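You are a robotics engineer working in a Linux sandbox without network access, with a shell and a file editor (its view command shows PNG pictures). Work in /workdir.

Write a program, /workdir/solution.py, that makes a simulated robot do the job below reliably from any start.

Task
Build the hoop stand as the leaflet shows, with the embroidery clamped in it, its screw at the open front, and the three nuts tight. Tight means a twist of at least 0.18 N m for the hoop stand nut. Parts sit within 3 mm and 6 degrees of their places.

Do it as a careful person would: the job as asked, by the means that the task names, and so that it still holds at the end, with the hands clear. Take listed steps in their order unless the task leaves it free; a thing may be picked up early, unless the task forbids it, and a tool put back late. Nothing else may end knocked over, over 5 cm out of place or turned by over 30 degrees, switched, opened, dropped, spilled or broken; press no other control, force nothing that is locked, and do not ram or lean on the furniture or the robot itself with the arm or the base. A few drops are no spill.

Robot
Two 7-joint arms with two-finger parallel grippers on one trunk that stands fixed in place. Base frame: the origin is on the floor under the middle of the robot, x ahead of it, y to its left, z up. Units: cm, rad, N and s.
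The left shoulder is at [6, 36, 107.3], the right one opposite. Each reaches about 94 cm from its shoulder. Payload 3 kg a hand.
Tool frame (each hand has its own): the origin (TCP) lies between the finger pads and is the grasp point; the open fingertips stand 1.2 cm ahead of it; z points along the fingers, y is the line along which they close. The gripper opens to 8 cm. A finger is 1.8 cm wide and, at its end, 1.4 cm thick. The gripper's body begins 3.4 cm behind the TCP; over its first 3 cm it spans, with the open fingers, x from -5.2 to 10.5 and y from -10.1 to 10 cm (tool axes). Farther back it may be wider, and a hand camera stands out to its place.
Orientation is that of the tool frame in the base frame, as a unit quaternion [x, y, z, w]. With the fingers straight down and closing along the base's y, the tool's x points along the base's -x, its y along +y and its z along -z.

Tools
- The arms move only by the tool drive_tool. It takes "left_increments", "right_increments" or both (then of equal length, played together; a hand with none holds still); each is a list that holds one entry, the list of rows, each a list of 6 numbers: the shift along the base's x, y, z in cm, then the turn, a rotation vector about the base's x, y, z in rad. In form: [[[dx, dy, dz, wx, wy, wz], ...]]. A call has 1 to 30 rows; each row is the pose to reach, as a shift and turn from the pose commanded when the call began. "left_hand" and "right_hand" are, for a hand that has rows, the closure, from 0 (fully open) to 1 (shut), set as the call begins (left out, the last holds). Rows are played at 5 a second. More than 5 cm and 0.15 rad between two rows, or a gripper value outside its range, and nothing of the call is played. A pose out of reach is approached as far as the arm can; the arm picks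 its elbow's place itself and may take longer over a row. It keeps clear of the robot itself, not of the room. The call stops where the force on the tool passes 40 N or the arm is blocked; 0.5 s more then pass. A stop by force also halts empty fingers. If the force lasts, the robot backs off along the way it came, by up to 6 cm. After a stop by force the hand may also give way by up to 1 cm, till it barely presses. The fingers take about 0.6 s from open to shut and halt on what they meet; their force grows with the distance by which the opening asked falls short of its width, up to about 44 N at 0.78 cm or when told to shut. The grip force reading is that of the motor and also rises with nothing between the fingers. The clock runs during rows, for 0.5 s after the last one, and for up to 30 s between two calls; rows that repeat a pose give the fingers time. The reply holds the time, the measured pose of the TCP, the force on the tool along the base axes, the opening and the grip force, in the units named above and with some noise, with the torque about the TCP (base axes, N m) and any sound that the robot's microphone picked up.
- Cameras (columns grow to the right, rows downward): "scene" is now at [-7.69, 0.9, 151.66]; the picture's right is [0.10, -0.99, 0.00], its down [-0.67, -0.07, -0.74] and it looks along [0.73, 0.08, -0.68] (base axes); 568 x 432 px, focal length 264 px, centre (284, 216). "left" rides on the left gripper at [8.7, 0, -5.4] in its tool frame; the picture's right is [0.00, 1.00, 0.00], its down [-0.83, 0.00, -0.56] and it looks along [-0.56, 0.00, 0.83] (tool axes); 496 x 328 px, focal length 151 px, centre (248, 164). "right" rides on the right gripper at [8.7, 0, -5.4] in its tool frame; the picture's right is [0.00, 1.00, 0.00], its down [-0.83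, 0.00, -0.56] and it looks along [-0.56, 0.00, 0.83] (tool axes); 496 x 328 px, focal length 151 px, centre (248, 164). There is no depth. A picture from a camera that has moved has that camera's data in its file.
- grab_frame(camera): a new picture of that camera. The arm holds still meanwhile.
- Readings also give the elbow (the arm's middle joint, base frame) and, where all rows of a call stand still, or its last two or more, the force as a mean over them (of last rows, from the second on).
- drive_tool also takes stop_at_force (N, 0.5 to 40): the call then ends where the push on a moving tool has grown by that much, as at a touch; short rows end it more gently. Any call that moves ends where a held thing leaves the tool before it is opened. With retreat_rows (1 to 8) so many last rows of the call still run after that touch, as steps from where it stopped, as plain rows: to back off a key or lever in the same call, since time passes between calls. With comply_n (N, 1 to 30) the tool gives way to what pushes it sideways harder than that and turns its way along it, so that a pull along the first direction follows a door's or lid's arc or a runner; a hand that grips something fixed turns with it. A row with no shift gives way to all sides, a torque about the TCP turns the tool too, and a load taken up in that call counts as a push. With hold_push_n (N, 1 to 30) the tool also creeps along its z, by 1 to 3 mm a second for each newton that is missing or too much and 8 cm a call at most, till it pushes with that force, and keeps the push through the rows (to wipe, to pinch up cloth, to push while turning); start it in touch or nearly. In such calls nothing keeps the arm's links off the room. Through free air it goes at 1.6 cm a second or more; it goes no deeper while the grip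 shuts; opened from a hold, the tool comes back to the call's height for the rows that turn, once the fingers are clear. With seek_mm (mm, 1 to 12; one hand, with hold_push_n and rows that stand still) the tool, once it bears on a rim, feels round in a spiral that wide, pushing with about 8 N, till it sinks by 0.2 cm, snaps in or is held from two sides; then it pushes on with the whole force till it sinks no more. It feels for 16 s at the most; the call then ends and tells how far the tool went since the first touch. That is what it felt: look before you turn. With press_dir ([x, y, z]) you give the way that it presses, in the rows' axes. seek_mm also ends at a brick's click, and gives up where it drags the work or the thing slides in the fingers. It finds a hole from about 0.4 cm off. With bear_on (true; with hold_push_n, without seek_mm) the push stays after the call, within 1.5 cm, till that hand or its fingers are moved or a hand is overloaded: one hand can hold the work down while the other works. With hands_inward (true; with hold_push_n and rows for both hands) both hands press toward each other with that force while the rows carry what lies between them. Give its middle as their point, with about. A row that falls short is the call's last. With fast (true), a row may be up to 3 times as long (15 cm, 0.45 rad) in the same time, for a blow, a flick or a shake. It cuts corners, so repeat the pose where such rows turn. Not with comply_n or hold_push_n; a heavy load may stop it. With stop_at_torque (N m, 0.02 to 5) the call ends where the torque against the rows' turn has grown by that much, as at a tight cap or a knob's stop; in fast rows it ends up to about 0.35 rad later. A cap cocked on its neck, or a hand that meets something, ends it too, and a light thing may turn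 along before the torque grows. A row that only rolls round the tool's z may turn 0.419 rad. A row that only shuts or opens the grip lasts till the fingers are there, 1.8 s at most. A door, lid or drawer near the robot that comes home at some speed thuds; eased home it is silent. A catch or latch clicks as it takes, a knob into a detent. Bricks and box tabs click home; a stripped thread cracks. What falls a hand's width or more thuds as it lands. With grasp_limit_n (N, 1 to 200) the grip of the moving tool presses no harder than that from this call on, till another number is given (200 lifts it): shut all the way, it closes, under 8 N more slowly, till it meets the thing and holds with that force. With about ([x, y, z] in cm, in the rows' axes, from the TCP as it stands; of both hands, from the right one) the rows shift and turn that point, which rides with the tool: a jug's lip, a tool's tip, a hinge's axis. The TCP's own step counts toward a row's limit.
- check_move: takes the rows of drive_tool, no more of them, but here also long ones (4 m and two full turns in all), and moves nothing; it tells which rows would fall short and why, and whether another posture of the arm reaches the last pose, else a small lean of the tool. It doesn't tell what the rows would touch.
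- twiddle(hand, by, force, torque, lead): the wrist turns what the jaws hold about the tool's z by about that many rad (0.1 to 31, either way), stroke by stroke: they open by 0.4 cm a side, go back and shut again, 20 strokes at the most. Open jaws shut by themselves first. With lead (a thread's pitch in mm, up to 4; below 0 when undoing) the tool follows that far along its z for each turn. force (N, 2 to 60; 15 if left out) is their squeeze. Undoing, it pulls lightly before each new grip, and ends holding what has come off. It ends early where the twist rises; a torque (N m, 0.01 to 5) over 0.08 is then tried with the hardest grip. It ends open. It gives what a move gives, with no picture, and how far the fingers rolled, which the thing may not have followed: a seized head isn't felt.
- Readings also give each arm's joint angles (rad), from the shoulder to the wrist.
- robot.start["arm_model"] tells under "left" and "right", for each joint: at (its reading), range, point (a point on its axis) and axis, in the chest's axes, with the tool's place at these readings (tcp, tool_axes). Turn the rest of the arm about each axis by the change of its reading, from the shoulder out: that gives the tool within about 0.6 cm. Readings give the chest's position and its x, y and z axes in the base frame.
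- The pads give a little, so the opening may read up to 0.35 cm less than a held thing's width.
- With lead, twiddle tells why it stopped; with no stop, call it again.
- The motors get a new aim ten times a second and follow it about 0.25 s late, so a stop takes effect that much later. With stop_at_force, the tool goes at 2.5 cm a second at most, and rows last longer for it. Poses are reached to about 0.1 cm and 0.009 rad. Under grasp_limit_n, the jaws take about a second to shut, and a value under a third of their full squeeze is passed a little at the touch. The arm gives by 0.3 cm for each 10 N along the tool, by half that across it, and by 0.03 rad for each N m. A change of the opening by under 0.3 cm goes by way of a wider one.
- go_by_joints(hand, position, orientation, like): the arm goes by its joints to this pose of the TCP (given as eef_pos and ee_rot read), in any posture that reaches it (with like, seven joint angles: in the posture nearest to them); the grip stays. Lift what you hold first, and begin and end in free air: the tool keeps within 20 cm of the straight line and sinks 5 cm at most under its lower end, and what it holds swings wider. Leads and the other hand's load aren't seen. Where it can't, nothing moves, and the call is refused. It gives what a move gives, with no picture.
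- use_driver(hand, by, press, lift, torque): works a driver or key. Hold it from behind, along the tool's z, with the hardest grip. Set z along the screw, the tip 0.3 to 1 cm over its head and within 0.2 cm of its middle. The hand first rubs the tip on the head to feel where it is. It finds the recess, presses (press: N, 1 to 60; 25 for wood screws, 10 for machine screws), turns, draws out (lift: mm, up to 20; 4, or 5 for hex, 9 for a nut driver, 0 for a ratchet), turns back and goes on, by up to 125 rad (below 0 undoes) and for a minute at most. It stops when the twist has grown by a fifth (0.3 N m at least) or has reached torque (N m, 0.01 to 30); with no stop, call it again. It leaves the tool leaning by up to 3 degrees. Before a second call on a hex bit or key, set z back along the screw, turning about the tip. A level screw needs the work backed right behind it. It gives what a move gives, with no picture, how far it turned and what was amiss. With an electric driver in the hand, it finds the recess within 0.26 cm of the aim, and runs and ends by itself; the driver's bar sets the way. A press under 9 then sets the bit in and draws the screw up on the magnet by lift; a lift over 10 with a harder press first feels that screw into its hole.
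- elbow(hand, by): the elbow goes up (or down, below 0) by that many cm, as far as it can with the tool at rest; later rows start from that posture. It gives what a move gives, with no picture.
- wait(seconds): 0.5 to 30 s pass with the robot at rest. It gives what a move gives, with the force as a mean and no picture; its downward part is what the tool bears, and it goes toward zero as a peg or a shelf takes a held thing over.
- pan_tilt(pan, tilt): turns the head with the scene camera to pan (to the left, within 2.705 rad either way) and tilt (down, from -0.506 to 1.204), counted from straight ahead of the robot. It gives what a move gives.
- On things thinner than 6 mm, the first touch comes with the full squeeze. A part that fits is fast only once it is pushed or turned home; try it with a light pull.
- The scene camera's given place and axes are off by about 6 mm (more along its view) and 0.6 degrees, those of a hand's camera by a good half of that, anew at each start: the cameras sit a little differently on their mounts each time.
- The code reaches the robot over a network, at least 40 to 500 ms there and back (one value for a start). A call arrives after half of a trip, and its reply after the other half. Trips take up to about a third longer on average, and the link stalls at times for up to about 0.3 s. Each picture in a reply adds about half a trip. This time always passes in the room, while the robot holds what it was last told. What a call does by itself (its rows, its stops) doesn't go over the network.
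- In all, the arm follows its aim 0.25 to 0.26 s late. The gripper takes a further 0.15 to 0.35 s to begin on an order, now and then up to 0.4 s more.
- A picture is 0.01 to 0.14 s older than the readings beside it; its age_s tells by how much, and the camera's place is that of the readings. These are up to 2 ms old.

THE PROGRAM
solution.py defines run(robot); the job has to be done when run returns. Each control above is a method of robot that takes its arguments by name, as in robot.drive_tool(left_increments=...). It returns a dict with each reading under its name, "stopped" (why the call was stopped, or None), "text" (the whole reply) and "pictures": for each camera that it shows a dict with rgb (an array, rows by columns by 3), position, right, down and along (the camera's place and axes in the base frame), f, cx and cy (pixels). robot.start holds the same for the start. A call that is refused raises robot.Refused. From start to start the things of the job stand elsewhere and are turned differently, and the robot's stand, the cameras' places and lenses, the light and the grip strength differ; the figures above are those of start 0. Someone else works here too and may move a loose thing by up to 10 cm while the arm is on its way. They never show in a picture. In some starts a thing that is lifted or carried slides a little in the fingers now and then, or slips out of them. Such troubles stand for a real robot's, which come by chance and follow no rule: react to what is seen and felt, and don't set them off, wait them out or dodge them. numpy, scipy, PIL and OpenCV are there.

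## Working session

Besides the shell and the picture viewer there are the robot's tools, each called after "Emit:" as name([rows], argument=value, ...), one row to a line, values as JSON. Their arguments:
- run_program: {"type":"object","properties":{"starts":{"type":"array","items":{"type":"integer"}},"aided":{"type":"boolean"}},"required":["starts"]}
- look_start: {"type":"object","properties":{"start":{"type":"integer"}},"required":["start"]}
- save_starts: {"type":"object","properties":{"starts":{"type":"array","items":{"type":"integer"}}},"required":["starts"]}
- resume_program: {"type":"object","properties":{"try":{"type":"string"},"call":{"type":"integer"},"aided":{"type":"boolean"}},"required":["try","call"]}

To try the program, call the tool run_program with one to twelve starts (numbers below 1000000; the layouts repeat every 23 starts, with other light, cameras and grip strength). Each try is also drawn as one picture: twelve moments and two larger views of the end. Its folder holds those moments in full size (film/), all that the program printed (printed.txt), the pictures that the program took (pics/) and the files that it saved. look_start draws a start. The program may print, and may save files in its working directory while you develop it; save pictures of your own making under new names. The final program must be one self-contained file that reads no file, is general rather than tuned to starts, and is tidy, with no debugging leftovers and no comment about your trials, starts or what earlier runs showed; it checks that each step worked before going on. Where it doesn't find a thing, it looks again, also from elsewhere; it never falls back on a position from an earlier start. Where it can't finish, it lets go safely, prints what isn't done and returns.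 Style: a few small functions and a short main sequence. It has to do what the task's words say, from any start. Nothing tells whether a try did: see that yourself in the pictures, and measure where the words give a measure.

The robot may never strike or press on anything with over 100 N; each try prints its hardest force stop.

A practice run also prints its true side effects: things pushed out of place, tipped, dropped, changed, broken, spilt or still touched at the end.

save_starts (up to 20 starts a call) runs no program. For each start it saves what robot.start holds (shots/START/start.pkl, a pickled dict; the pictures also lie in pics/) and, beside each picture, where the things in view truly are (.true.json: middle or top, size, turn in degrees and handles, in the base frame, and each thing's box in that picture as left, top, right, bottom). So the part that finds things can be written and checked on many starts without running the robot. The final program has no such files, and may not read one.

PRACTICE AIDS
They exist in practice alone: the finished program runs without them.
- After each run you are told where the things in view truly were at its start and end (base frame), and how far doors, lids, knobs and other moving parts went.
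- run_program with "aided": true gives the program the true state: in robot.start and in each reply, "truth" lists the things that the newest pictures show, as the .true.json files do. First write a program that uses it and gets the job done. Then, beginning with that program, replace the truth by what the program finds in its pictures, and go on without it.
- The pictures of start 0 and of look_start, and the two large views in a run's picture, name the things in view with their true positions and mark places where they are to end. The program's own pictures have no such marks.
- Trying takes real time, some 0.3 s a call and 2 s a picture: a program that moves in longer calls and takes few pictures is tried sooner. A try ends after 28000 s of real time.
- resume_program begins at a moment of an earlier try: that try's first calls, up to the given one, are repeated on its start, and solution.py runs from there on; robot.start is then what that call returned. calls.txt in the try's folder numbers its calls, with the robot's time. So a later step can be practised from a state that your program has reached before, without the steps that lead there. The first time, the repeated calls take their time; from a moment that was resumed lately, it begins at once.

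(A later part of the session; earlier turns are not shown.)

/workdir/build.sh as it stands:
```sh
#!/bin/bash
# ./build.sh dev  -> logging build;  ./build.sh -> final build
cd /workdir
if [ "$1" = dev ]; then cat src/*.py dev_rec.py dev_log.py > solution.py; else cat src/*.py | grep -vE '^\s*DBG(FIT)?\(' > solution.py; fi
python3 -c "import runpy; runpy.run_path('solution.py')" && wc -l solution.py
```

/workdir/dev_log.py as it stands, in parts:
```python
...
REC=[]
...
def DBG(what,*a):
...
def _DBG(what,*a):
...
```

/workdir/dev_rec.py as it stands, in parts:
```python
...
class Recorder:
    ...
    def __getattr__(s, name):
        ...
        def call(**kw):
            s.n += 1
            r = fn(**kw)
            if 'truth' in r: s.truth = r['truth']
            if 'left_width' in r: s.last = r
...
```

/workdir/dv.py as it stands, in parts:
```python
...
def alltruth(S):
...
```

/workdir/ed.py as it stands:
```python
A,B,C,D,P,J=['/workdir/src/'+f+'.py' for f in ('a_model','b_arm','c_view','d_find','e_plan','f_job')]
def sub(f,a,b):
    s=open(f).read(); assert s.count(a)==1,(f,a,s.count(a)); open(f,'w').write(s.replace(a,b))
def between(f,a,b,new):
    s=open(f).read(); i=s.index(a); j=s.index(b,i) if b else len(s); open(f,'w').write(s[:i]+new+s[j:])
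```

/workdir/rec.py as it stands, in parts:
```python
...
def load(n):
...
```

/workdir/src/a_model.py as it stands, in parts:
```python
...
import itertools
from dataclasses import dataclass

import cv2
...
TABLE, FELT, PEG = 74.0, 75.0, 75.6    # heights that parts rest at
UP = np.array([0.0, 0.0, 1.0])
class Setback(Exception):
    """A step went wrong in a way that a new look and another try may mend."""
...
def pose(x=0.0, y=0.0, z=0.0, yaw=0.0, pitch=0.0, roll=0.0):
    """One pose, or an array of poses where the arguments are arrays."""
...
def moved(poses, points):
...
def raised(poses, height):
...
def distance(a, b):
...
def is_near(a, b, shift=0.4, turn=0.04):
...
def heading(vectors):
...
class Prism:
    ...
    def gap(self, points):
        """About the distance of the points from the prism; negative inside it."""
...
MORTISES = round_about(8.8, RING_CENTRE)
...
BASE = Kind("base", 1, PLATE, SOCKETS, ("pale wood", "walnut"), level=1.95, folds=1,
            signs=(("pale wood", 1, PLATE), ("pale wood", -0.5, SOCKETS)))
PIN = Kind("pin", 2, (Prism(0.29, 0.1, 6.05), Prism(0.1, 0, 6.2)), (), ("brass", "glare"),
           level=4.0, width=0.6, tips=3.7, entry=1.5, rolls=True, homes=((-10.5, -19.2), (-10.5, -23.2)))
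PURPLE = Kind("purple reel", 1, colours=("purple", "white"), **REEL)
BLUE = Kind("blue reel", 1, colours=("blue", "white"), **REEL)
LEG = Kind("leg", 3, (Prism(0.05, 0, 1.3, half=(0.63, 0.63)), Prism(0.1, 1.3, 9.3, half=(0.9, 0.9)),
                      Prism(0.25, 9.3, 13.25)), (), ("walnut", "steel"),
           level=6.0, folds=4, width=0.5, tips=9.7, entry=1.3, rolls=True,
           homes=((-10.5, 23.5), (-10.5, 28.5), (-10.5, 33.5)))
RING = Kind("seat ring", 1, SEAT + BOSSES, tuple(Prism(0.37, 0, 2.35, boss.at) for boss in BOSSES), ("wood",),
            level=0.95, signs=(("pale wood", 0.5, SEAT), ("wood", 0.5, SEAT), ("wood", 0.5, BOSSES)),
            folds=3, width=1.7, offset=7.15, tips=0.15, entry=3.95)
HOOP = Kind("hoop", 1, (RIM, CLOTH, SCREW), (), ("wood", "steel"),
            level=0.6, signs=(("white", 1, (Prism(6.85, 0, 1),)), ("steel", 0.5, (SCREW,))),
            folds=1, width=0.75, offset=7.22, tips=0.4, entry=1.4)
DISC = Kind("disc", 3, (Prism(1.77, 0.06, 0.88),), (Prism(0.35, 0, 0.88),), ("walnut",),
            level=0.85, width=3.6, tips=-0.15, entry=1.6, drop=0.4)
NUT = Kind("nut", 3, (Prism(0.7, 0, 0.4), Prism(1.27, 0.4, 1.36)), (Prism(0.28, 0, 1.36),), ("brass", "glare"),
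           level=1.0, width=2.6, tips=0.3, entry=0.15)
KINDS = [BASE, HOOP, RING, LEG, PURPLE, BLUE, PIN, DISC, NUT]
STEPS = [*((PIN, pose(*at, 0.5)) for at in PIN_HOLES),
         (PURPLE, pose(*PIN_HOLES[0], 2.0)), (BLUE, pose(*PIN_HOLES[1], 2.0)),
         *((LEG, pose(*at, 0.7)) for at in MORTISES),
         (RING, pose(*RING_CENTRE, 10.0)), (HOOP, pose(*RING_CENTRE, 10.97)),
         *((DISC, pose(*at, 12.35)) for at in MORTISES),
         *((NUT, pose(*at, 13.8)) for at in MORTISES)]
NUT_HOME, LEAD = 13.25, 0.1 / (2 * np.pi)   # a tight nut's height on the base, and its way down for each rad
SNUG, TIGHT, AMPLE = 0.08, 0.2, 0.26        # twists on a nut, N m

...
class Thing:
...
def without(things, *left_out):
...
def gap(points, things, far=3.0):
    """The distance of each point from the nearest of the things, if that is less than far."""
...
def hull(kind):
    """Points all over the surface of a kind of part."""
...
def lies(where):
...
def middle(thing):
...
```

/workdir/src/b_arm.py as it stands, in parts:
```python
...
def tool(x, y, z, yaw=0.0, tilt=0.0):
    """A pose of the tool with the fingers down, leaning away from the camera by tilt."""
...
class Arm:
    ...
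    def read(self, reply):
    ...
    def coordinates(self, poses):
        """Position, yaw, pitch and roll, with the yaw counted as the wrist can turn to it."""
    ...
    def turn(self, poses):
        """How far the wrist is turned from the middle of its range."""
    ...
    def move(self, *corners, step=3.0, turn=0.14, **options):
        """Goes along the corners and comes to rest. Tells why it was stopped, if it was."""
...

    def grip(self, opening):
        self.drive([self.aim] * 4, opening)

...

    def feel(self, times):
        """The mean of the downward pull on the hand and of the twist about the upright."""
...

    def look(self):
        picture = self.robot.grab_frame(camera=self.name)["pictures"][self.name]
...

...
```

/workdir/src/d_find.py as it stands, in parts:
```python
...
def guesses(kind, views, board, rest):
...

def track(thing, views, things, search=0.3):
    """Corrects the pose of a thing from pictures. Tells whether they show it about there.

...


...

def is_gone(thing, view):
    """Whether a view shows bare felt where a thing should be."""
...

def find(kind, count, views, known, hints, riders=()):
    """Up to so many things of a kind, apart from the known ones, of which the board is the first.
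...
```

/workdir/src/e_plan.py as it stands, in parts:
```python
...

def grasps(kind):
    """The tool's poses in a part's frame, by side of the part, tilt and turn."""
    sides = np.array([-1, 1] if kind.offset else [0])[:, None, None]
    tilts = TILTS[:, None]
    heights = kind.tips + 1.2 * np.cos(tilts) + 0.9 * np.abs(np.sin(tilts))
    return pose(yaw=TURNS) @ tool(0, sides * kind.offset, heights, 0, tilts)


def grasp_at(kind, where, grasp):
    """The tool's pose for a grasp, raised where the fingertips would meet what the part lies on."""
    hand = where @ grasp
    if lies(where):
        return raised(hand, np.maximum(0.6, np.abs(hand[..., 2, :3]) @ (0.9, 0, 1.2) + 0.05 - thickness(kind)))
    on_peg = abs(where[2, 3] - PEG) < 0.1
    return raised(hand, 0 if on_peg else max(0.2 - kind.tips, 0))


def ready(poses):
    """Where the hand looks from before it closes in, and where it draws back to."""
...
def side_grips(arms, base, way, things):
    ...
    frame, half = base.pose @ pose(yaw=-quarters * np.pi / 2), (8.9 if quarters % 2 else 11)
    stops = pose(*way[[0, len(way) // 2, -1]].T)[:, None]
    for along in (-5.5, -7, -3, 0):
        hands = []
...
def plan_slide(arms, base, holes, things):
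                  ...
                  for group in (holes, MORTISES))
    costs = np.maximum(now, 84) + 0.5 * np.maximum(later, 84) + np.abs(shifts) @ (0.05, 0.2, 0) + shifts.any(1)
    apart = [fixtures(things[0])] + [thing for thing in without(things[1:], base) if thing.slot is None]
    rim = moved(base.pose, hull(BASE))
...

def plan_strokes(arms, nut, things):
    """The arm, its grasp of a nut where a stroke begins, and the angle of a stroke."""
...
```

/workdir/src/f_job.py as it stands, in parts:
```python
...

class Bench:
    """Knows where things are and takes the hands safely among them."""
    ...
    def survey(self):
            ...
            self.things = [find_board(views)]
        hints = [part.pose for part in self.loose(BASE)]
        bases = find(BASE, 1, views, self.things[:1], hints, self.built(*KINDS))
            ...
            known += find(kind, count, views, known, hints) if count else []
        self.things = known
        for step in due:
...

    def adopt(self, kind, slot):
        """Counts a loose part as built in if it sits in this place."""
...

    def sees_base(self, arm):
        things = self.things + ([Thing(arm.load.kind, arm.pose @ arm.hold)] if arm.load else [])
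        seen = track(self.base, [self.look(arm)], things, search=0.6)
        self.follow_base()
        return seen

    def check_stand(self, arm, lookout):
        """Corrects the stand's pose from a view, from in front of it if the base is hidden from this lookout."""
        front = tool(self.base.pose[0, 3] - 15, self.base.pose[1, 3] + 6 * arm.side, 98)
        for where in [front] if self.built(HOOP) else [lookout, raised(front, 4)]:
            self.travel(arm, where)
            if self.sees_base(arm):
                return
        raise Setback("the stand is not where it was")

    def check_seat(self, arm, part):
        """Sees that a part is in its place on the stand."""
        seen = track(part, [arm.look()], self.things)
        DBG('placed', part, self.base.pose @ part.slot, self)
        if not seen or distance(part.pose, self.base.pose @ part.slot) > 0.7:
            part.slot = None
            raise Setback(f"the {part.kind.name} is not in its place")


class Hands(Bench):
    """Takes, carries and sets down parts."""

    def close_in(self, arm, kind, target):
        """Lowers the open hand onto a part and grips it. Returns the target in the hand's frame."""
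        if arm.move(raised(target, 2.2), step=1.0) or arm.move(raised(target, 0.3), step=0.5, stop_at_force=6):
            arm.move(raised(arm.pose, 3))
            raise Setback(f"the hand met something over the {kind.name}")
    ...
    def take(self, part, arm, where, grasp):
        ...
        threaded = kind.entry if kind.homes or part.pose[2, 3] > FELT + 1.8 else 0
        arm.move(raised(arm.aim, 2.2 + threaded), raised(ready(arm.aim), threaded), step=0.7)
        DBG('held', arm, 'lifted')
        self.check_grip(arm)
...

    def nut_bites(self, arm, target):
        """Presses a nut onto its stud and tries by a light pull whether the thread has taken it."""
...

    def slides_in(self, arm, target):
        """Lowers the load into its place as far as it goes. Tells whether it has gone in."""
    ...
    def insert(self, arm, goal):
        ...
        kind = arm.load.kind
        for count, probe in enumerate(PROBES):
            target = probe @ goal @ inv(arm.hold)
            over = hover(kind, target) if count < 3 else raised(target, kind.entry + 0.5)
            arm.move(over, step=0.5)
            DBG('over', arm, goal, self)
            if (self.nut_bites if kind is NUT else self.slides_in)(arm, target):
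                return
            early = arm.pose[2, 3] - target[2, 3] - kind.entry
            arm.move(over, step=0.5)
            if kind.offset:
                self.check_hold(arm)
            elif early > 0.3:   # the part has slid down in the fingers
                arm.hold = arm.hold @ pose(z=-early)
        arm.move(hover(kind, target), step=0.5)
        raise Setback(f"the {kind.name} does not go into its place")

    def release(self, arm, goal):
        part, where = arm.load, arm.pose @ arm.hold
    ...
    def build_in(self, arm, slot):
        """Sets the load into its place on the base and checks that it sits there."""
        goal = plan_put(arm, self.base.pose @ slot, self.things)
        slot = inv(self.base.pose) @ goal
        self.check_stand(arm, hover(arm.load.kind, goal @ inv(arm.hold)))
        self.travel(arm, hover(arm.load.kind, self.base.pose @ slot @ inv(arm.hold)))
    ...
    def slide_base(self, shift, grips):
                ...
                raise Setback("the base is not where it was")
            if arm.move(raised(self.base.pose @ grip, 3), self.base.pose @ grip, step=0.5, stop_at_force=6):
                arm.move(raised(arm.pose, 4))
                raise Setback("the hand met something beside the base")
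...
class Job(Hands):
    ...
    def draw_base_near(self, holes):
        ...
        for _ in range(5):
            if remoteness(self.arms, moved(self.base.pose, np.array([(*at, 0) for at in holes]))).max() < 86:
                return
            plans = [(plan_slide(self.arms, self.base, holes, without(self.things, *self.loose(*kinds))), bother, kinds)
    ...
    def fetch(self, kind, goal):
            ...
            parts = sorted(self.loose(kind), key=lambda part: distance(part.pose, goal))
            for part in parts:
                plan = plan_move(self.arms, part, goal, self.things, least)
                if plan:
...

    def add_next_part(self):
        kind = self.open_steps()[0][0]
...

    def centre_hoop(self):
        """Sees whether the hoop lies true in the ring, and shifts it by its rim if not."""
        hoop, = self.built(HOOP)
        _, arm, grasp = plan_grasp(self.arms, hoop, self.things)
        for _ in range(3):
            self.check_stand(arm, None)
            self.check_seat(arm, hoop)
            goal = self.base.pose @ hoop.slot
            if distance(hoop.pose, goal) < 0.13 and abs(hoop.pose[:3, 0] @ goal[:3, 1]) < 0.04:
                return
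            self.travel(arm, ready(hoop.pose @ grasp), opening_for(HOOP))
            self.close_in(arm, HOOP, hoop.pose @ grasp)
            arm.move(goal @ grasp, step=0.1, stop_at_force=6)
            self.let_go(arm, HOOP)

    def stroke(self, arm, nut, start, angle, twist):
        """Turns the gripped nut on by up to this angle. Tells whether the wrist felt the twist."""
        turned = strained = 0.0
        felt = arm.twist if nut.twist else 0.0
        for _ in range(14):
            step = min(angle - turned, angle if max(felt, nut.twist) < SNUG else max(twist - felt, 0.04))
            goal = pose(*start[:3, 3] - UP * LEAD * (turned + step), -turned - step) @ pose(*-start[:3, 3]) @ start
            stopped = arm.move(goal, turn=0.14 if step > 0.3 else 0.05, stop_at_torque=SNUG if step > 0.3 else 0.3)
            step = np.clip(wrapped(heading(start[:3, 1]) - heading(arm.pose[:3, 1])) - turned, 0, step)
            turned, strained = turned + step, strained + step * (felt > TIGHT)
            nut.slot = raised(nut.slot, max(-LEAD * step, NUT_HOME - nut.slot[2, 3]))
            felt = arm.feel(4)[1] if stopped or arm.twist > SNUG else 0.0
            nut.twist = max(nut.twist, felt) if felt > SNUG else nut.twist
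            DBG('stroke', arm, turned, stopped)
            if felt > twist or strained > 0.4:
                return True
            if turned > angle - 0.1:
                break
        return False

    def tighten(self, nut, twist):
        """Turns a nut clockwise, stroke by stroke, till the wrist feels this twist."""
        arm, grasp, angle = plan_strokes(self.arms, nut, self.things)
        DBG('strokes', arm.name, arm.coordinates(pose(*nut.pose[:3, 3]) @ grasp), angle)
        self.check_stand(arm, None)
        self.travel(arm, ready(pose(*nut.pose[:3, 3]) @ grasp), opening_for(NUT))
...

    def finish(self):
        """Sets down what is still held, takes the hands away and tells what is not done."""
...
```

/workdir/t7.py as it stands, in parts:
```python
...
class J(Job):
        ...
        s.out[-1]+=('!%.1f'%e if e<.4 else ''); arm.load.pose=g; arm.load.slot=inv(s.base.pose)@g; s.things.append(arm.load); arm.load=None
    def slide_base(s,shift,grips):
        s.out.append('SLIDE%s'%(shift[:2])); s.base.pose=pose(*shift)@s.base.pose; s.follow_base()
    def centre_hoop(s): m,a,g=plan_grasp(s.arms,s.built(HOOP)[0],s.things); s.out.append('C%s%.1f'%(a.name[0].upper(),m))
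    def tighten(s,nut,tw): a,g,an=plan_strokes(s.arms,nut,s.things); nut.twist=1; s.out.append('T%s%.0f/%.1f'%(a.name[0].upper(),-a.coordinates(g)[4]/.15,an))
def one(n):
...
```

```bash
cd /workdir && cp -r src old/src29 && cat > e.py <<'E'
from ed import *
# ---- model
sub(A,'from dataclasses import dataclass\n','from dataclasses import dataclass, replace\n')
sub(A,'NUT_HOME, LEAD = 13.25,','NUT_HOME, LEAD = 13.22,')
sub(A,'SNUG, TIGHT, AMPLE = 0.08, 0.2, 0.26 ','SNUG, TIGHT, AMPLE = 0.08, 0.2, 0.25 ')
# ---- finding
between(D,'def track(thing','def is_gone','''def track(thing, views, things, search=0.3, needed=0.45):
    """Corrects the pose of a thing from pictures. Tells whether they show it about there.

    One picture tells the distance of a small thing poorly, so there only a clear difference counts.
    """
    kind = thing.kind
    play = [search, search, 0.01, 0.05 if kind.folds or lies(thing.pose) else 0, 0, 0]
    if kind is RING:
        play[2], play[4], play[5] = 0.1, 0.02, 0.02
    where, support = fit(thing, views, without(things, thing), play, pose(*middle(thing)), search)
    doubt = 0.45 if len(views) == 1 and kind.radius < 5 else 0
    DBG('track', thing, where, support)
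    if support > max(needed, 0.5) and distance(where, thing.pose) > doubt:
        thing.pose = where
    return support > needed


def seen_hold(arm, view, things):
    """The pose of the arm's load in the hand, as the hand's own camera shows it."""
    kind, where = arm.load.kind, arm.pose @ arm.hold
    _, unmoved = fit(Thing(kind, where), [view], things, (0.03, 0.03, 0.03, 0.002, 0.002, 0.002), arm.pose, 0.1)
    if kind.offset:
        frame, tips = arm.pose, [(0, 0)] + [(0.09, 0), (-0.09, 0), (0, 0.09), (0, -0.09)] * (unmoved < 0.45)
        starts = [frame @ pose(pitch=pitch, roll=roll) @ arm.hold for pitch, roll in tips]
        play, needed = (0.1, 0.05, 0.1, 0.05, 0.05, 0.02), max(unmoved - 0.05, 0.3)
    else:
        frame = arm.pose @ pose(pitch=np.arctan2(-arm.hold[0, 2], -arm.hold[2, 2]))
        starts = where @ pose(z=np.array([0, -0.6, -1.2, -1.8]))
        play, needed = (0.02, 0.02, 0.3, 0.003, 0.08 if kind is LEG else 0.005, 0.003), max(unmoved + 0.08, 0.6)
    fits = []
    for seen in starts:
        for search in (0.9, 0.35):
            seen, support = fit(Thing(kind, seen), [view], things, play, frame, search)
        fits.append((support, seen))
    support, seen = max(fits, key=lambda entry: entry[0])
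    DBG('hold', arm, seen, unmoved, support)
    if support < needed or kind is PIN and distance(seen, where) < 0.5:
        return arm.hold
    return inv(arm.pose) @ seen


''')
between(D,'def find(kind, count',None,'''def askew(kind, goal):
    """Poses in which a part may be at its goal: in its place, or, if it is wide, caught on one side."""
    turns = np.radians(np.arange(0, 360, 60))
    tipped = [goal @ pose(z=lift, pitch=0.13 * np.cos(turn), roll=0.13 * np.sin(turn))
              for lift in np.arange(1.0, kind.entry, 1.5) for turn in turns]
    return [goal] + (tipped if kind.offset else [])


def is_apart(thing, others):
    """Whether a thing can be where it seems to be, beside the others."""
    return np.mean(gap(moved(thing.pose, hull(thing.kind)), others) < -0.3) < 0.15 and all(
        norm((middle(thing) - middle(other)) * (1, 1, other.kind is not thing.kind)) > 1 for other in others[1:])


def find(kind, count, views, known, hints, riders=()):
    """Up to so many things of a kind, apart from the known ones, of which the board is the first.

    hints are the poses to try first; riders are parts built onto the thing, which hide some of it.
    """
    board, found = known[0].pose, []
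    floors = (0, 2, 11) if kind in (HOOP, DISC, NUT) else (0, 2)
    rests = [pose(z=floor + 0.4 * (kind in (RING, DISC))) for floor in floors]
    if kind.rolls:
        rests[1:1] = [raised(on_side(kind), floor) for floor in (0, -1, 2, 1)]
    first = hints + [board @ pose(*home) for home in kind.homes]
    for batch in itertools.chain([first], (guesses(kind, views, board, rest) for rest in rests)):
        rated = []
        for where in batch:
            thing, lean = Thing(kind, where), 0.1 if kind.offset or lies(where) else 0.02
            rise = 0.01 if batch is first and not kind.offset else 0.7
            play = (0.5, 0.5, rise, 0.1 if kind.folds or lies(where) else 0, lean, lean)
            for search in (0.5, 0.4) if rise < 0.1 else (1.2, 0.8, 0.4):
                near = nearest_views(views, middle(thing))
                others = known + found + [Thing(rider.kind, thing.pose @ rider.slot) for rider in riders]
                thing.pose, support = fit(thing, near, others, play, pose(*middle(thing)), search)
            thing.pose = rested(thing, known[0])
            rated.append((support, thing, near, others))
        for support, thing, near, others in sorted(rated, key=lambda entry: -entry[0]):
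            DBG('guess', thing, thing.pose, support)
            if support > 0.52 and is_apart(thing, known + found):
                track(thing, near, others)
                found.append(thing)
            if len(found) == count:
                return found
    return found
''')
# ---- planning
between(P,'def grasps(kind):','def grasp_at','''def grasps(kind):
    """The tool's poses in a part's frame, by side of the part, tilt and turn."""
    if kind.width == kind.height:   # it is taken by its two ends
        return pose(z=kind.height / 2, yaw=TURNS, roll=np.pi / 2) @ pose(np.array([0, -0.6, 0.6])[:, None, None])
    sides = np.array([-1, 1] if kind.offset else [0])[:, None, None]
    tilts = TILTS[(TILTS < 0.2) | (not kind.offset), None]  # the camera must stay above a wide part
    heights = kind.tips + 1.2 * np.cos(tilts) + 0.9 * np.abs(np.sin(tilts))
    return pose(yaw=TURNS) @ tool(0, sides * kind.offset, heights, 0, tilts)


def other_handles(kind):
    """The kind with grips that serve only to shift a lying part: a leg by its shaft, others by their ends."""
    if kind is LEG:
        return [replace(kind, width=2.0, tips=tips, homes=()) for tips in (4.5, 1.5, 7.0)]
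    return [replace(kind, tips=kind.height / 2 - 1.2, homes=()), replace(kind, width=kind.height, homes=())]


''')
sub(P,'''    stops = pose(*way[[0, len(way) // 2, -1]].T)[:, None]
''','''    lifts = [way[end] + UP * height for end in (0, -1) for height in (2, 4, 6, 8)]
    stops = pose(*np.array([*way[[0, len(way) // 2, -1]], *lifts]).T)[:, None]
''')
sub(P,'''    costs = np.maximum(now, 84) + 0.5 * np.maximum(later, 84) + np.abs(shifts) @ (0.05, 0.2, 0) + shifts.any(1)
''','''    costs = np.maximum(now, 84) + np.maximum(now, 87) + 0.5 * np.maximum(later, 84)
    costs += np.abs(shifts) @ (0.05, 0.2, 0) + 2 * shifts.any(1)
''')
sub(P,'def plan_strokes(','''def screwed(hand, angle):
    """The pose of a hand that has turned a nut on by this angle."""
    return pose(*hand[:3, 3] - UP * LEAD * angle, -angle) @ pose(*-hand[:3, 3]) @ hand


def plan_strokes(''')
# ---- job
between(J,'        hints = [part.pose for part in self.loose(BASE)]','        self.things = known','''        self.find_base(views)
        known = [self.things[0], self.base] + self.built(*KINDS)
        due = [(kind, slot) for kind, slot in self.open_steps() if kind is self.open_steps()[0][0]]
        for kind in KINDS[1:]:
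            count, hints = kind.count - len(self.built(kind)), [part.pose for part in self.loose(kind)]
            goals = [self.base.pose @ slot for same, slot in due if same is kind]
            hints += [hint for goal in goals if any(distance(goal, last) < 3 for last in hints)
                      for hint in askew(kind, goal)] or goals
            known += find(kind, count, views, known, hints) if count else []
''')
sub(J,'    def adopt(self, kind, slot):','''    def find_base(self, views):
        """Finds the base, by the hoop on it if that hides too much of it."""
        board, riders = self.things[:1], self.built(*KINDS)
        bases = find(BASE, 1, views, board, [part.pose for part in self.loose(BASE)], riders)
        for part in [] if bases else self.built(HOOP):
            hints = [hoop.pose @ inv(part.slot) for hoop in find(HOOP, 1, views, board, [])]
            bases = find(BASE, 1, views, board, [pose(*hint[:2, 3], FELT, heading(hint[:3, 0])) for hint in hints], riders)
        if not bases:
            raise Setback("the base is not in sight")
        self.base = bases[0]
        self.follow_base()

    def adopt(self, kind, slot):''')
between(J,'    def sees_base(self, arm):','class Hands','''    def sees_base(self, arm):
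        things = self.things + ([Thing(arm.load.kind, arm.pose @ arm.hold)] if arm.load else [])
        seen = track(self.base, [self.look(arm)], things, search=0.6, needed=0.5)
        self.follow_base()
        return seen

    def sees_stand(self, arm):
        """Whether the stand is still there. Once its top hides the base, this does not correct its pose."""
        if not self.built(RING):
            return self.sees_base(arm)
        view = self.look(arm)
        return any(track(replace(part), [view], without(self.things, part), needed=0.3)
                   for part in [self.base] + self.built(HOOP))

    def check_stand(self, arm):
        """Corrects the stand's pose from a view from in front of it."""
        x, y = self.base.pose[:2, 3]
        self.travel(arm, tool(x - 15, y + 6 * arm.side, 102 if arm.load else 98))
        if not self.sees_base(arm):
            raise Setback("the stand is not where it was")

    def check_seat(self, arm, part):
        """Sees that a part is in its place on the stand."""
        seen = track(part, [arm.look()], self.things, needed=0.65 if part.kind in (LEG, DISC, NUT) else 0.5)
        DBG('placed', part, self.base.pose @ part.slot, self)
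        if not seen or distance(part.pose, self.base.pose @ part.slot) > 0.7:
            part.slot = None
            raise Setback(f"the {part.kind.name} is not in its place")


''')
sub(J,'''        if arm.move(raised(target, 2.2), step=1.0) or arm.move(raised(target, 0.3), step=0.5, stop_at_force=6):
''','''        if arm.move(raised(target, 2.2), step=1.0) or arm.meets_something(raised(target, 0.3)):
''')
sub(J,'''            if arm.move(raised(self.base.pose @ grip, 3), self.base.pose @ grip, step=0.5, stop_at_force=6):
''','''            if arm.meets_something(raised(self.base.pose @ grip, 3)) or arm.meets_something(self.base.pose @ grip):
''')
sub(B,'    def grip(self, opening):','''    def meets_something(self, goal):
        """Goes gently to the goal. Tells whether a touch stopped it, and did so again on a second try."""
        return all(self.move(goal, step=0.5, stop_at_force=6) for _ in range(2))

    def grip(self, opening):''')
between(B,'    def feel(self, times):','    def look(self)','''    def steady_twist(self):
        """The twist on the hand about the upright, as the mean of several readings."""
        felt = []
        for _ in range(4):
            self.read(self.robot.wait(seconds=0.5))
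            felt.append(self.twist)
        DBG('feel', felt)
        return np.mean(felt)

''')
sub(J,'''        arm.move(raised(arm.aim, 2.2 + threaded), raised(ready(arm.aim), threaded), step=0.7)
''','''        if threaded and kind.offset:    # it would jam if it were lifted askew
            arm.move(pose(*part.pose[:3, 3] + UP, heading(part.pose[:3, 0])) @ inv(arm.hold), step=0.3, turn=0.03)
        arm.move(raised(arm.aim, 2.2 + threaded), raised(ready(arm.aim), threaded), step=0.7)
''')
between(J,'    def nut_bites','    def slides_in','''    def start_nut(self, arm, goal):
        """Presses a nut onto its stud. The thread has taken it where it sinks deeper than beside the middle."""
        target, heights = goal @ inv(arm.hold), []
        for spot in [target @ pose(y=0.45)] + [probe @ target for probe in PROBES[::2]]:
            arm.move(raised(spot, 0.8), step=0.5)
            heights.append(self.lower(arm, spot))
            if heights[-1] < max(min(heights[0], 0.8), 0.13) - 0.07 and len(heights) > 1:
                return
            arm.move(raised(arm.aim, 0.6), step=0.5)
        arm.move(hover(NUT, target), step=0.5)
        raise Setback("the nut does not go onto its stud")

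''')
between(J,'        for count, probe in enumerate(PROBES):','    def release','''        for count, probe in enumerate(PROBES):
            over = hover(kind, probe @ goal) if count < 3 else raised(probe @ goal, kind.entry + 0.5)
            arm.move(over @ inv(arm.hold), step=0.5)
            DBG('over', arm, goal, self)
            if self.slides_in(arm, probe @ goal @ inv(arm.hold)):
                return
            early = (arm.pose @ arm.hold)[2, 3] - goal[2, 3] - kind.entry
            arm.move(over @ inv(arm.hold), step=0.5)
            if kind.offset:
                self.check_hold(arm)
            elif early > 0.3:   # the part has slid down in the fingers
                arm.hold = arm.hold @ pose(z=-early)
        arm.move(hover(kind, goal @ inv(arm.hold)), step=0.5)
        raise Setback(f"the {kind.name} does not go into its place")

''')
between(J,'        self.check_stand(arm, hover(arm.load.kind, goal @ inv(arm.hold)))','    def slide_base','''        self.travel(arm, hover(kind, goal @ inv(arm.hold)))
        if not self.sees_stand(arm):
            self.check_stand(arm)
        self.travel(arm, hover(kind, self.base.pose @ slot @ inv(arm.hold)))
        self.check_hold(arm)
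        (self.start_nut if kind is NUT else self.insert)(arm, self.base.pose @ slot)
        part = self.release(arm, self.base.pose @ slot)
        part.slot = slot
        self.check_seat(arm, part)
        if self.built(RING):
            self.check_stand(arm)

    def park(self, part, goal, suits):
        """Moves a part to a place to wait that suits: a free hole for a pin or leg, else the felt."""
        if plan_grasp(self.arms, part, self.things)[0] == -np.inf:
            return False
        spots = [self.base.pose @ slot for kind, slot in self.open_steps() if kind is part.kind and kind.homes]
        if part.kind in KINDS and not part.kind.homes:
            spots += free_spots(part, goal, self.things)
        if lies(part.pose):
            spots += free_spots(part, goal, self.things, lying=True)
        for least, spot in itertools.product((1.4, 0), spots):
            plan = plan_move(self.arms, part, spot, self.things, least)
            if plan and suits(Thing(part.kind, spot)):
                self.take(part, *plan)
                self.set_down(plan[0], spot, bool(part.kind.homes))
                return True
        return False

''')
sub(J,'''        goal = plan_put(arm, self.base.pose @ slot, self.things)
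        slot =''','''        kind, goal = arm.load.kind, plan_put(arm, self.base.pose @ slot, self.things)
        slot =''')
sub(J,'''            if remoteness(self.arms, moved(self.base.pose, np.array([(*at, 0) for at in holes]))).max() < 86:
''','''            farthest = remoteness(self.arms, moved(self.base.pose, np.array([(*at, 0) for at in holes]))).max()
            if farthest < (90 if self.built(LEG) else 86):
''')
between(J,'            for part in parts:\n                others = without','    def add_next_part','''            any(self.bring_nearer(part, goal, least + 0.1) for part in parts)
        raise Setback(f"no {kind.name} is in sight and within reach")

    def bring_nearer(self, part, goal, least):
        """Moves a part to where it can be taken to the goal from. Tells whether there was a way."""
        kind, others = part.kind, without(self.things, part)
        try:
            for part.kind in [kind] + (other_handles(kind) if lies(part.pose) else []):
                if self.park(part, goal, lambda there: plan_move(self.arms, Thing(kind, there.pose), goal, others, least)):
                    return True
        finally:
            part.kind = part.kind if self.carrier() else kind
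        return False

''')
between(J,'    def centre_hoop','    def finish','''    def centre_hoop(self):
        """Sees whether the hoop lies true in the ring, and shifts it by its rim if not."""
        hoop, = self.built(HOOP)
        rating, arm, grasp = plan_grasp(self.arms, hoop, self.things)
        for _ in range(3 if rating > -np.inf else 0):
            self.check_stand(arm)
            track(hoop, [arm.look()], self.things)
            DBG('placed', hoop, self.base.pose @ hoop.slot, self)
            goal = self.base.pose @ hoop.slot
            if is_near(hoop.pose, goal, 0.15):
                return
            self.travel(arm, ready(hoop.pose @ grasp), opening_for(HOOP))
            self.close_in(arm, HOOP, hoop.pose @ grasp)
            arm.move(goal @ grasp, step=0.1, stop_at_force=6)
            self.let_go(arm, HOOP)

    def screw(self, nut, stroke, total):
        """Turns a nut clockwise by at most this angle, with a new grip for each stroke, till a stroke is the last."""
        arm, grasp, angle = plan_strokes(self.arms, nut, self.things)
        DBG('strokes', arm.name, arm.coordinates(pose(*nut.pose[:3, 3]) @ grasp), angle)
        self.check_stand(arm)
        self.travel(arm, ready(pose(*nut.pose[:3, 3]) @ grasp), opening_for(NUT))
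        self.look(arm)
        for count in range(int(total / angle) + 1):
            start = pose(*(self.base.pose @ nut.slot)[:3, 3]) @ grasp
            if count:
                arm.grip(opening_for(NUT))
                arm.move(start, turn=0.3, fast=True)
            (self.pinch if count else self.close_in)(arm, NUT, start)
            if stroke(arm, nut, start, angle):
                return self.let_go(arm, NUT)
        self.let_go(arm, NUT)
        nut.twist = 0.0
        raise Setback("a nut does not get tight")

    def clamp_hoop(self):
        """Runs all nuts down on the centred hoop, draws them tight, and then goes over them once more."""
        nuts = self.built(NUT)
        DBG('step', HOOP, np.eye(4), self)
        if not any(nut.twist for nut in nuts):
            self.centre_hoop()
        for nut in nuts:
            if not nut.twist:
                self.screw(nut, run_down, total=55)
        DBG('step', NUT, np.eye(4), self)
        for nut in nuts[::-1] * 2:
            self.screw(nut, draw_tight, total=2.5)

''')
sub(J,'class Bench:','''def run_down(arm, nut, start, angle):
    """A quick stroke on a loose nut. Tells whether the nut has met its disc."""
    nut.twist = SNUG if arm.move(screwed(start, angle), stop_at_torque=SNUG) else 0.0
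    nut.slot = raised(nut.slot, max(-LEAD * angle, NUT_HOME - nut.slot[2, 3]))
    DBG('stroke', arm, angle, nut.twist)
    return nut.twist > 0


def draw_tight(arm, nut, start, angle):
    """A stroke in small steps, pressing a little so that the base stays put. Tells whether the nut is tight."""
    turned, firm_steps = 0.0, 0
    while turned < angle - 0.05:
        turned = min(turned + np.clip(AMPLE - arm.twist, 0.05, 0.2), angle)
        arm.move(raised(screwed(start, turned), -0.12), turn=0.05)
        felt = arm.steady_twist() if arm.twist > TIGHT - 0.02 else 0.0
        nut.twist, firm_steps = max(nut.twist, felt), firm_steps + (felt > TIGHT)
        DBG('stroke', arm, turned, 0)
        if felt > AMPLE or firm_steps > 4:
            return True
    return False


class Bench:''')
E
python3 e.py && python3 - <<'E'
from ed import *
sub('/workdir/dev_rec.py',"            s.n += 1\n","            s.n += 1\n            if s.last['t'] > 2700 or s.n > 1700: raise TimeoutError('dev cap')\n")
E
sed -i 's/    def tighten(s,nut,tw): a,g,an=plan_strokes(s.arms,nut,s.things); nut.twist=1; s.out.append(/    def screw(s,nut,stroke,total): a,g,an=plan_strokes(s.arms,nut,s.things); nut.twist=1; total>9 and s.out.append(/' t7.py
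export OMP_NUM_THREADS=1; ./build.sh dev; (timeout 570 python3 t7.py 14,15,21,8,7,12,0,1 > /tmp/t7.txt 2>&1 &) ; sleep 200; cat /tmp/t7.txt
```

```text
1597 solution.py
14 (17 things, 18s) puR1 >(67,-19) FAIL the hoop is in the way of the base
15 (17 things, 26s) SLIDE[-6.5  3.5] piL3 piL-5 puL-4 blR1 >(76,0) blL-5 diL2 >(76,-4) leL3 leL2 leL2 seL0 hoR-3!0.3 diL3 diR2 diL1!0.3 nuL4 nuR2 nuL0 CL1.0 TL3/1.0 TL-0/2.6 TL-0/2.6
21 (17 things, 18s) SLIDE[-6.  -1.5] piL2 piR4 puR0 >(62,2) puL2 blR-4 diL0?0.2 >(72,27) nuR1 >(71,-14) nuR-1?0.1 >(62,-21) leL3 leL2 leL-2 seL0 hoR0 diL3 diL1 diL1 nuL3 nuR0 nuL2 CL1.0 TL3/1.3 TL-0/2.6 TL-0/2.6
8 (17 things, 60s) SLIDE[-2.   0.5] piL4!0.1 piR4 puR0 >(67,-14) puL-6!0.3 blR-5 diR0 >(77,-22) nuR0 >(67,-31) leR6 leL2 leL2 seL0 hoR0 diR4!0.2 diL1!0.3 diR1 nuR4!0.3 nuR2 nuR0 CR1.0 TR-5/0.5 TL-0/2.6 TR-0/2.6
7 (17 things, 34s) nuR0 >(62,-21) nuR0 >(62,-14) SLIDE[-3.5 -0.5] piR4 piR1 puR-4 blR1 diL-1?0.0 >(78,13) nuR0 >(62,-36) leR2 leR2 leL2 seL0 hoR0 diR2 diL1!0.3 diL2 nuR3 nuR1 nuR0 CR1.0 TR2/1.6 TL-0/2.6 TR-0/2.6
12 (17 things, 12s) piL0 piL0 puR1 blR3 >(62,-24) blL3 leL3 leL2 leL2 seL0 hoR0 >(78,-7) hoL1 diL2!0.0 diL2 diL-1 nuL3 nuL2 nuL0 CL1.0 TL3/1.3 TL3/1.8 TL-0/2.6
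0 (17 things, 11s) SLIDE[-6.5  0. ] piL2 piR3 puL4 blR3 diL0 >(74,22) nuR0 >(72,-15) leL3 leL2 leL-2 seL0 hoR0 diR4 diL1 diL1 nuL3 nuR0 nuL0 CL1.0 TL3/1.3 TL-0/2.6 TL-0/2.6
1 (17 things, 22s) blR0 >(71,-26) SLIDE[-6.5  3. ] piL4 piR2 puR-5 blR2 diR0 >(72,-24) leR3 leR2 leL2 seL0 hoR0 diR4 diL1!0.3 diR1 nuR4 nuR2 nuR0 CR1.0 TR3/1.3 TL-0/2.6 TR-0/2.6
```

```bash
cd /workdir && export OMP_NUM_THREADS=1; cat > t14.py <<'E'
from t13 import *
j=state('29:31',148); b=j.base; print(b.pose[:3,3],heading(b.pose[:3,0]),[(t.kind.name,t.pose[:2,3].round(1)) for t in j.things if t.slot is None])
things=without(j.things,*j.loose(NUT))
apart=[fixtures(things[0])]+[t for t in without(things[1:],b) if t.slot is None]
rim=moved(b.pose,hull(BASE)); needed=np.minimum(gap(rim,apart)-.05,.7)
for sh in ([0,-3,0],[0,-5,0],[.5,-3,0],[.5,-5,0],[0,3,0],[0,5,0],[0,7,0],[-.5,7,0]):
    way=np.linspace(0,1,5)[:,None]*sh
    print(sh,remoteness(j.arms,moved(b.pose,np.array([(*at,0) for at in MORTISES]))+sh).max().round(1),(gap(rim+way[:,None],apart)-needed).min().round(2),gap(rim+way[:,None],apart).min().round(2),side_grips(j.arms,b,way,things) is not None)
j=state('29:31',578)
for dx,dy in ((0,0),(0,-2),(0,-4),(0,6),(.5,0),(1,0)):
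    j.base.pose=pose(81.9+dx,-2.6+dy,75,-.05); j.follow_base(); n=j.built(NUT)[0]
    try: a,g,an=plan_strokes(j.arms,n,j.things); print(dx,dy,remoteness(j.arms,n.pose[:3,3]),a.name,a.coordinates(g),an)
    except Setback as e: print(dx,dy,e)
E
python3 t14.py
```

```text
[82.073 -2.471 75.02 ] -0.08200301085675572 [('board', array([81. , -2.4])), ('base', array([82.1, -2.5])), ('hoop', array([ 87.8, -27.4])), ('seat ring', array([85.8, 26.7])), ('leg', array([70.5, 21. ])), ('leg', array([70.5, 26. ])), ('leg', array([70.5, 31. ])), ('blue reel', array([ 74.9, -45.5])), ('disc', array([70.5, 14.3])), ('disc', array([70.5,  1.1])), ('disc', array([70.5,  7.7])), ('nut', array([ 70.5, -16.4])), ('nut', array([ 70.5, -10.8])), ('nut', array([70.5, -5.3]))]
[0, -3, 0] 88.0 0.47 1.17 False
[0, -5, 0] 87.4 0.09 0.79 False
[0.5, -3, 0] 88.5 0.47 1.17 False
[0.5, -5, 0] 87.9 0.13 0.83 False
[0, 3, 0] 90.3 0.22 0.92 False
[0, 5, 0] 89.5 0.04 0.74 False
[0, 7, 0] 88.8 -0.11 0.59 False
[-0.5, 7, 0] 88.3 -0.6 0.1 False
0 0 88.99174856844392 right [0.    0.    1.792 3.665 0.75  0.   ] 0.5235987755982988
0 -2 88.26820918374807 right [ 0.     0.     1.799  0.785 -0.6   -0.   ] 0.7853981633974483
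0 -4 87.58437184648112 right [ 0.     0.     1.799  0.785 -0.6   -0.   ] 0.7853981633974483
0 6 88.94453782038805 left [ 0.     0.     1.792 -3.142  0.75   0.   ] 0.5235987755982988
0.5 0 89.45615072493115 right [0.    0.    1.792 3.665 0.75  0.   ] 0.5235987755982988
1 0 89.92093466915287 right [0.    0.    1.792 3.665 0.75  0.   ] 0.5235987755982988
```

```bash
cd /workdir && cat > e.py <<'E'
from ed import *
between(J,'        small = (PURPLE, BLUE, NUT)','    def clear_front','''        small = (PURPLE, BLUE, NUT)
        choices = [(0, ()), (0.7, small), (8, (*small, RING, HOOP))]    # the bother of clearing these kinds away
        for _ in range(7):
            farthest = remoteness(self.arms, moved(self.base.pose, np.array([(*at, 0) for at in holes]))).max()
            if farthest < (90.5 if self.built(LEG) else 86):
                return
            plans = [plan_slide(self.arms, self.base, holes, without(self.things, *self.loose(*kinds)))
                     for _, kinds in choices]
            best = np.argmin([plan[0] + bother for plan, (bother, _) in zip(plans, choices)])
            (_, shift, hands, swept), (_, kinds) = plans[best], choices[best]
            DBG('slide', np.array([plan[0] for plan in plans]), shift)
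            if shift is None:
                return
            if not kinds:
                return self.slide_base(shift, inv(self.base.pose) @ hands)
            part = min(self.loose(*kinds), key=lambda part: gap(swept, [part]).min())
            if not self.park(part, self.base.pose, lambda there: gap(swept, [there]).min() > 1.5):
                del choices[best]

''')
E
python3 e.py; export OMP_NUM_THREADS=1; (timeout 570 python3 t7.py 14 > /tmp/t7.txt 2>&1 &) ; cat > t15.py <<'E'
# offline survey from recorded pictures: t15.py run:start last_picture [unbuilt kind]
from t13 import *
exec(open('dev_rec.py').read()+open('dev_log.py').read(),dv.__dict__)
def survey(n,k,statecall=None,prep=None,verbose=('things',)):
    S=load(n); j=state(n,statecall or S[k]['n']-1); V=S[k-13:k+1]
    class R: pass
    R.n=0; R.last={'t':0}; R.k=k; R.truth=alltruth(V); R.note=lambda d:0; dv.REC[:]=[R]
    dv.DBG=lambda w,*a: dv._DBG(w,*a) if w in('guess',) and a[0].kind.name in verbose or w in verbose else 0
    j.look_round=lambda arm:[view(j,s) for s in V if s['cam']==arm.name]
    if prep: prep(j)
    t=time.time()
    try: j.survey()
    except Setback as e: print(e)
    print(n,'time',round(time.time()-t,1),'open',[k.name for k,_ in j.open_steps()][:2],len(j.things)); return j
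def released(kind):
    def prep(j):
        for p in j.loose(kind)[:1]+j.built(kind): p.slot=None; p.pose=j.base.pose@[s for k,s in STEPS if k is kind][0]
    return prep
if __name__=='__main__':
    for n,k,kind in (('29:37',102,RING),('29:25',132,RING)):
        j=survey(n,k,prep=released(kind),verbose=(kind.name,))
        for p in j.loose(kind): print(plan_grasp(j.arms,p,j.things)[0], bool(plan_move(j.arms,p,j.base.pose@STEPS[7][1],j.things)))
    j=survey('29:25',83,verbose=('leg',))
    for n in ('29:23','29:35'): survey(n,len(load(n))-2,verbose=('base','hoop'))
E
python3 t15.py 2>&1 | cut -c1-130; cat /tmp/t7.txt
```

```text
   0     0s p101 guess seat ring [79.77 -13.04 87.46] moved 0.00 sup 0.64  err(0.07 0.00 0.12 y0 t-0)
29:37 time 6.8 open ['seat ring', 'hoop'] 17
0.9962312579980008 True
   0     0s p131 guess seat ring [76.45 -1.44 84.28] moved 0.00 sup 0.73  err(-0.08 0.02 0.14 y-0 t-0)
29:25 time 7.0 open ['seat ring', 'hoop'] 17
0.9820161713789426 True
   0     0s p82 guess leg [65.52 30.95 75.00] moved 0.00 sup 0.86  err(0.02 -0.05 0.03 y-0 t0)
   0     0s p82 guess leg [65.52 30.95 75.00] moved 0.00 sup 0.86  err(0.02 -0.05 0.03 y-0 t0)
   0     0s p82 guess leg [65.52 35.96 75.00] moved 0.00 sup 0.72  err(0.02 -0.04 0.03 y1 t0)
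   0     0s p82 guess leg [65.51 35.94 75.00] moved 0.00 sup 0.72  err(0.01 -0.06 0.03 y1 t0)
   0     0s p82 guess leg [65.61 26.17 75.00] moved 0.00 sup 0.15  err(0.11 -4.83 0.03 y-6 t0)
   0     0s p82 guess leg [65.80 26.14 75.00] moved 0.00 sup 0.14  err(0.30 -4.86 0.03 y-4 t0)
   0     0s p82 guess leg [85.10 -2.02 75.69] moved 0.00 sup 0.11  err(-4.79 -8.26 5.11 y-22 t-106)
   0     0s p82 guess leg [71.43 -8.43 75.69] moved 0.00 sup 0.09  err(-18.24 -15.04 5.11 y-11 t-106)
   0     0s p82 guess leg [72.18 7.03 75.69] moved 0.00 sup 0.06  err(-17.76 0.65 5.11 y-24 t-106)
   0     0s p82 guess leg [65.52 30.95 75.00] moved 0.00 sup 0.86  err(0.02 -0.05 0.03 y-0 t0)
   0     0s p82 guess leg [65.51 35.95 75.00] moved 0.00 sup 0.77  err(0.01 -0.05 0.03 y0 t0)
   0     0s p82 guess leg [80.80 -48.75 75.34] moved 0.00 sup 0.20  err(-8.94 -55.18 4.76 y-22 t-108)
   0     0s p82 guess leg [84.53 -49.32 75.12] moved 0.00 sup 0.11  err(-5.12 -55.80 4.54 y32 t-107)
   0     0s p82 guess leg [92.33 -49.59 74.95] moved 0.00 sup 0.06  err(2.68 -55.98 4.37 y11 t-107)
   0     0s p82 guess leg [90.49 56.04 75.05] moved 0.00 sup 0.04  err(24.98 20.05 0.07 y1 t0)
   0     0s p82 guess leg [66.41 28.42 76.00] moved 0.00 sup 0.47 lying err(-0.41 -1.09 -5.60 y18 t90)
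   0     0s p82 guess leg [92.40 17.77 76.00] moved 0.00 sup 0.43 lying err(2.68 17.99 -1.20 y-23 t-18)
   0     0s p82 guess leg [64.20 38.89 76.00] moved 0.00 sup 0.41 lying err(0.14 1.42 -5.60 y0 t90)
   0     0s p82 guess leg [59.15 40.40 75.92] moved 0.00 sup 0.37 lying err(-6.19 -2.20 -6.21 y36 t95)
   0     0s p82 guess leg [96.16 19.03 76.00] moved 0.00 sup 0.00 lying err(5.60 19.20 -1.20 y22 t-18)
   0     0s p82 guess leg [95.70 29.02 76.00] moved 0.00 sup 0.00 lying err(6.00 16.00 -1.20 y-23 t-18)
   0     0s p82 guess leg [92.96 19.62 75.00] moved 0.00 sup 0.38 lying err(3.10 19.84 -2.20 y-5 t-18)
   0     0s p82 guess leg [92.84 28.25 74.33] moved 0.00 sup 0.35 lying err(3.29 15.31 -1.82 y15 t-27)
   0     0s p82 guess leg [59.53 -19.77 71.74] moved 0.00 sup 0.30 lying err(-30.28 -32.59 -3.83 y-38 t-32)
   0     0s p82 guess leg [59.36 40.23 76.00] moved 0.00 sup 0.23 lying err(-6.08 -2.39 -5.60 y18 t90)
   0     0s p82 guess leg [65.96 37.97 76.00] moved 0.00 sup 0.00 lying err(-0.40 0.40 -5.60 y-18 t90)
   0     0s p82 guess leg [64.76 28.29 76.00] moved 0.00 sup 0.00 lying err(0.02 -1.13 -5.60 y-45 t90)
   0     0s p82 guess leg [84.09 3.63 79.30] moved 0.00 sup 0.84 lying err(0.03 -0.05 -0.06 y-25 t1)
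   0     0s p82 guess leg [92.14 7.56 76.26] moved 0.00 sup 0.46 lying err(-3.19 -1.58 1.22 y-30 t-37)
   0     0s p82 guess leg [66.43 28.42 76.00] moved 0.00 sup 0.43 lying err(-0.36 -1.08 -5.60 y27 t90)
   0     0s p82 guess leg [65.50 39.01 75.70] moved 0.00 sup 0.37 lying err(-0.02 1.49 -4.75 y22 t80)
   0     0s p82 guess leg [94.64 18.43 78.00] moved 0.00 sup 0.00 lying err(5.80 18.60 0.80 y-41 t-18)
   0     0s p82 guess leg [95.96 28.77 78.00] moved 0.00 sup 0.00 lying err(5.40 15.80 0.80 y-41 t-18)
   0     0s p82 guess leg [84.09 3.63 79.30] moved 0.00 sup 0.84 lying err(0.03 -0.05 -0.06 y-25 t1)
   0     0s p82 guess leg [92.13 7.56 76.28] moved 0.00 sup 0.45 lying err(-3.21 -1.59 1.21 y-29 t-37)
   0     0s p82 guess leg [66.42 28.51 76.00] moved 0.00 sup 0.44 lying err(-0.33 -0.98 -5.60 y-45 t90)
   0     0s p82 guess leg [64.50 37.26 73.86] moved 0.00 sup 0.32 lying err(0.18 0.35 -4.98 y28 t65)
   0     0s p82 guess leg [94.84 18.63 77.00] moved 0.00 sup 0.00 lying err(6.00 18.80 -0.20 y-31 t-18)
   0     0s p82 guess leg [95.70 28.82 77.00] moved 0.00 sup 0.00 lying err(6.00 15.80 -0.20 y-23 t-18)
   0     0s p82 guess leg [65.52 30.95 75.00] moved 0.00 sup 0.86  err(0.02 -0.05 0.03 y-0 t0)
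   0     0s p82 guess leg [65.49 35.96 77.00] moved 0.00 sup 0.56  err(-0.01 -0.04 2.03 y2 t0)
   0     0s p82 guess leg [63.59 35.98 77.00] moved 0.00 sup 0.24  err(-1.91 -0.02 2.03 y1 t0)
   0     0s p82 guess leg [62.44 33.06 77.59] moved 0.00 sup 0.14  err(-2.94 1.93 2.61 y-28 t2)
   0     0s p82 guess leg [89.25 54.12 77.15] moved 0.00 sup 0.11  err(23.75 18.13 2.18 y-2 t0)
   0     0s p82 guess leg [90.79 -47.30 77.70] moved 0.00 sup 0.06  err(1.21 -53.73 7.13 y-22 t-107)
29:25 time 51.4 open ['leg', 'leg'] 16
   0     0s p220 guess base [77.39 3.15 75.00] moved 0.00 sup 0.28  err(-3.61 0.65 0.00 y0 t0)
   0     0s p220 guess base [95.01 -19.79 74.54] moved 0.00 sup 0.05  err(14.00 -22.28 -0.46 y31 t1)
   0     0s p220 guess base [92.18 -22.22 75.26] moved 0.00 sup 0.04  err(11.17 -24.71 0.26 y11 t1)
   0     0s p220 guess base [92.06 -21.72 77.64] moved 0.00 sup 0.03  err(11.05 -24.23 2.64 y7 t1)
   0     0s p220 guess base [93.96 -21.46 77.38] moved 0.00 sup 0.02  err(12.93 -23.95 2.38 y15 t2)
   0     0s p220 guess hoop [95.19 17.88 75.66] moved 0.00 sup 0.11  err(16.51 14.98 -10.25 y-81 t9)
   0     0s p220 guess hoop [94.43 21.00 75.19] moved 0.00 sup 0.07  err(15.85 18.03 -10.71 y106 t3)
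   0     0s p220 guess hoop [95.84 21.18 77.32] moved 0.00 sup 0.15  err(17.18 18.14 -8.59 y91 t11)
   0     0s p220 guess hoop [94.62 -9.42 77.78] moved 0.00 sup 0.13  err(15.97 -12.37 -8.12 y-150 t6)
   0     0s p220 guess hoop [78.58 2.94 85.93] moved 0.00 sup 0.62  err(-0.00 0.01 0.03 y1 t0)
   0     0s p220 guess base [80.94 2.49 75.00] moved 0.00 sup 0.79  err(-0.06 -0.01 0.00 y0 t0)
29:23 time 11.9 open [] 17
   0     0s p194 guess base [81.98 17.10 75.00] moved 0.00 sup 0.27  err(-3.62 0.70 0.00 y1 t0)
   0     0s p194 guess base [92.23 -31.02 74.97] moved 0.00 sup 0.12  err(6.61 -47.41 -0.03 y-61 t1)
   0     0s p194 guess base [94.04 -30.93 74.88] moved 0.00 sup 0.10  err(8.43 -47.32 -0.12 y103 t1)
   0     0s p194 guess base [94.07 -30.69 76.67] moved 0.00 sup 0.12  err(8.46 -47.07 1.67 y101 t1)
   0     0s p194 guess base [95.22 -27.09 76.39] moved 0.00 sup 0.10  err(9.59 -43.45 1.39 y-15 t3)
   0     0s p194 guess hoop [52.52 61.32 75.27] moved 0.00 sup 0.03  err(-34.93 45.61 -10.63 y-78 t3)
   0     0s p194 guess hoop [52.15 68.08 75.46] moved 0.00 sup 0.02  err(-35.36 52.31 -10.44 y98 t6)
   0     0s p194 guess hoop [51.69 61.07 77.21] moved 0.00 sup 0.04  err(-35.81 45.27 -8.70 y-75 t8)
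   0     0s p194 guess hoop [52.03 67.25 77.12] moved 0.00 sup 0.03  err(-35.48 51.51 -8.78 y-51 t3)
   0     0s p194 guess hoop [87.61 15.74 85.92] moved 0.00 sup 0.62  err(0.11 0.03 0.02 y-4 t1)
   0     0s p194 guess base [86.55 17.21 75.00] moved 0.00 sup 0.16  err(0.95 0.81 0.00 y-23 t0)
   0     0s p194 guess base [92.23 -31.02 74.97] moved 0.00 sup 0.12  err(6.61 -47.41 -0.03 y-61 t1)
   0     0s p194 guess base [94.04 -30.93 74.88] moved 0.00 sup 0.10  err(8.43 -47.32 -0.12 y103 t1)
   0     0s p194 guess base [94.07 -30.69 76.67] moved 0.00 sup 0.12  err(8.46 -47.07 1.67 y101 t1)
   0     0s p194 guess base [95.22 -27.09 76.39] moved 0.00 sup 0.10  err(9.59 -43.45 1.39 y-15 t3)
the base is not in sight
29:35 time 17.2 open [] 17
14 (17 things, 65s) puR2 >(67,-8) SLIDE[-6.5 -5.5] piR-6!0.3 piR3 puR-5!0.2 blR3 nuL1 >(76,6) nuR0 >(67,-36) leR4 leL2 leR5 seL-3!0.2 hoR0 diR4 diR1 diR1!0.3 nuR3 nuL2 nuR0 CR1.0 TR4/1.6 TR-0/2.6 TR-0/2.6
```

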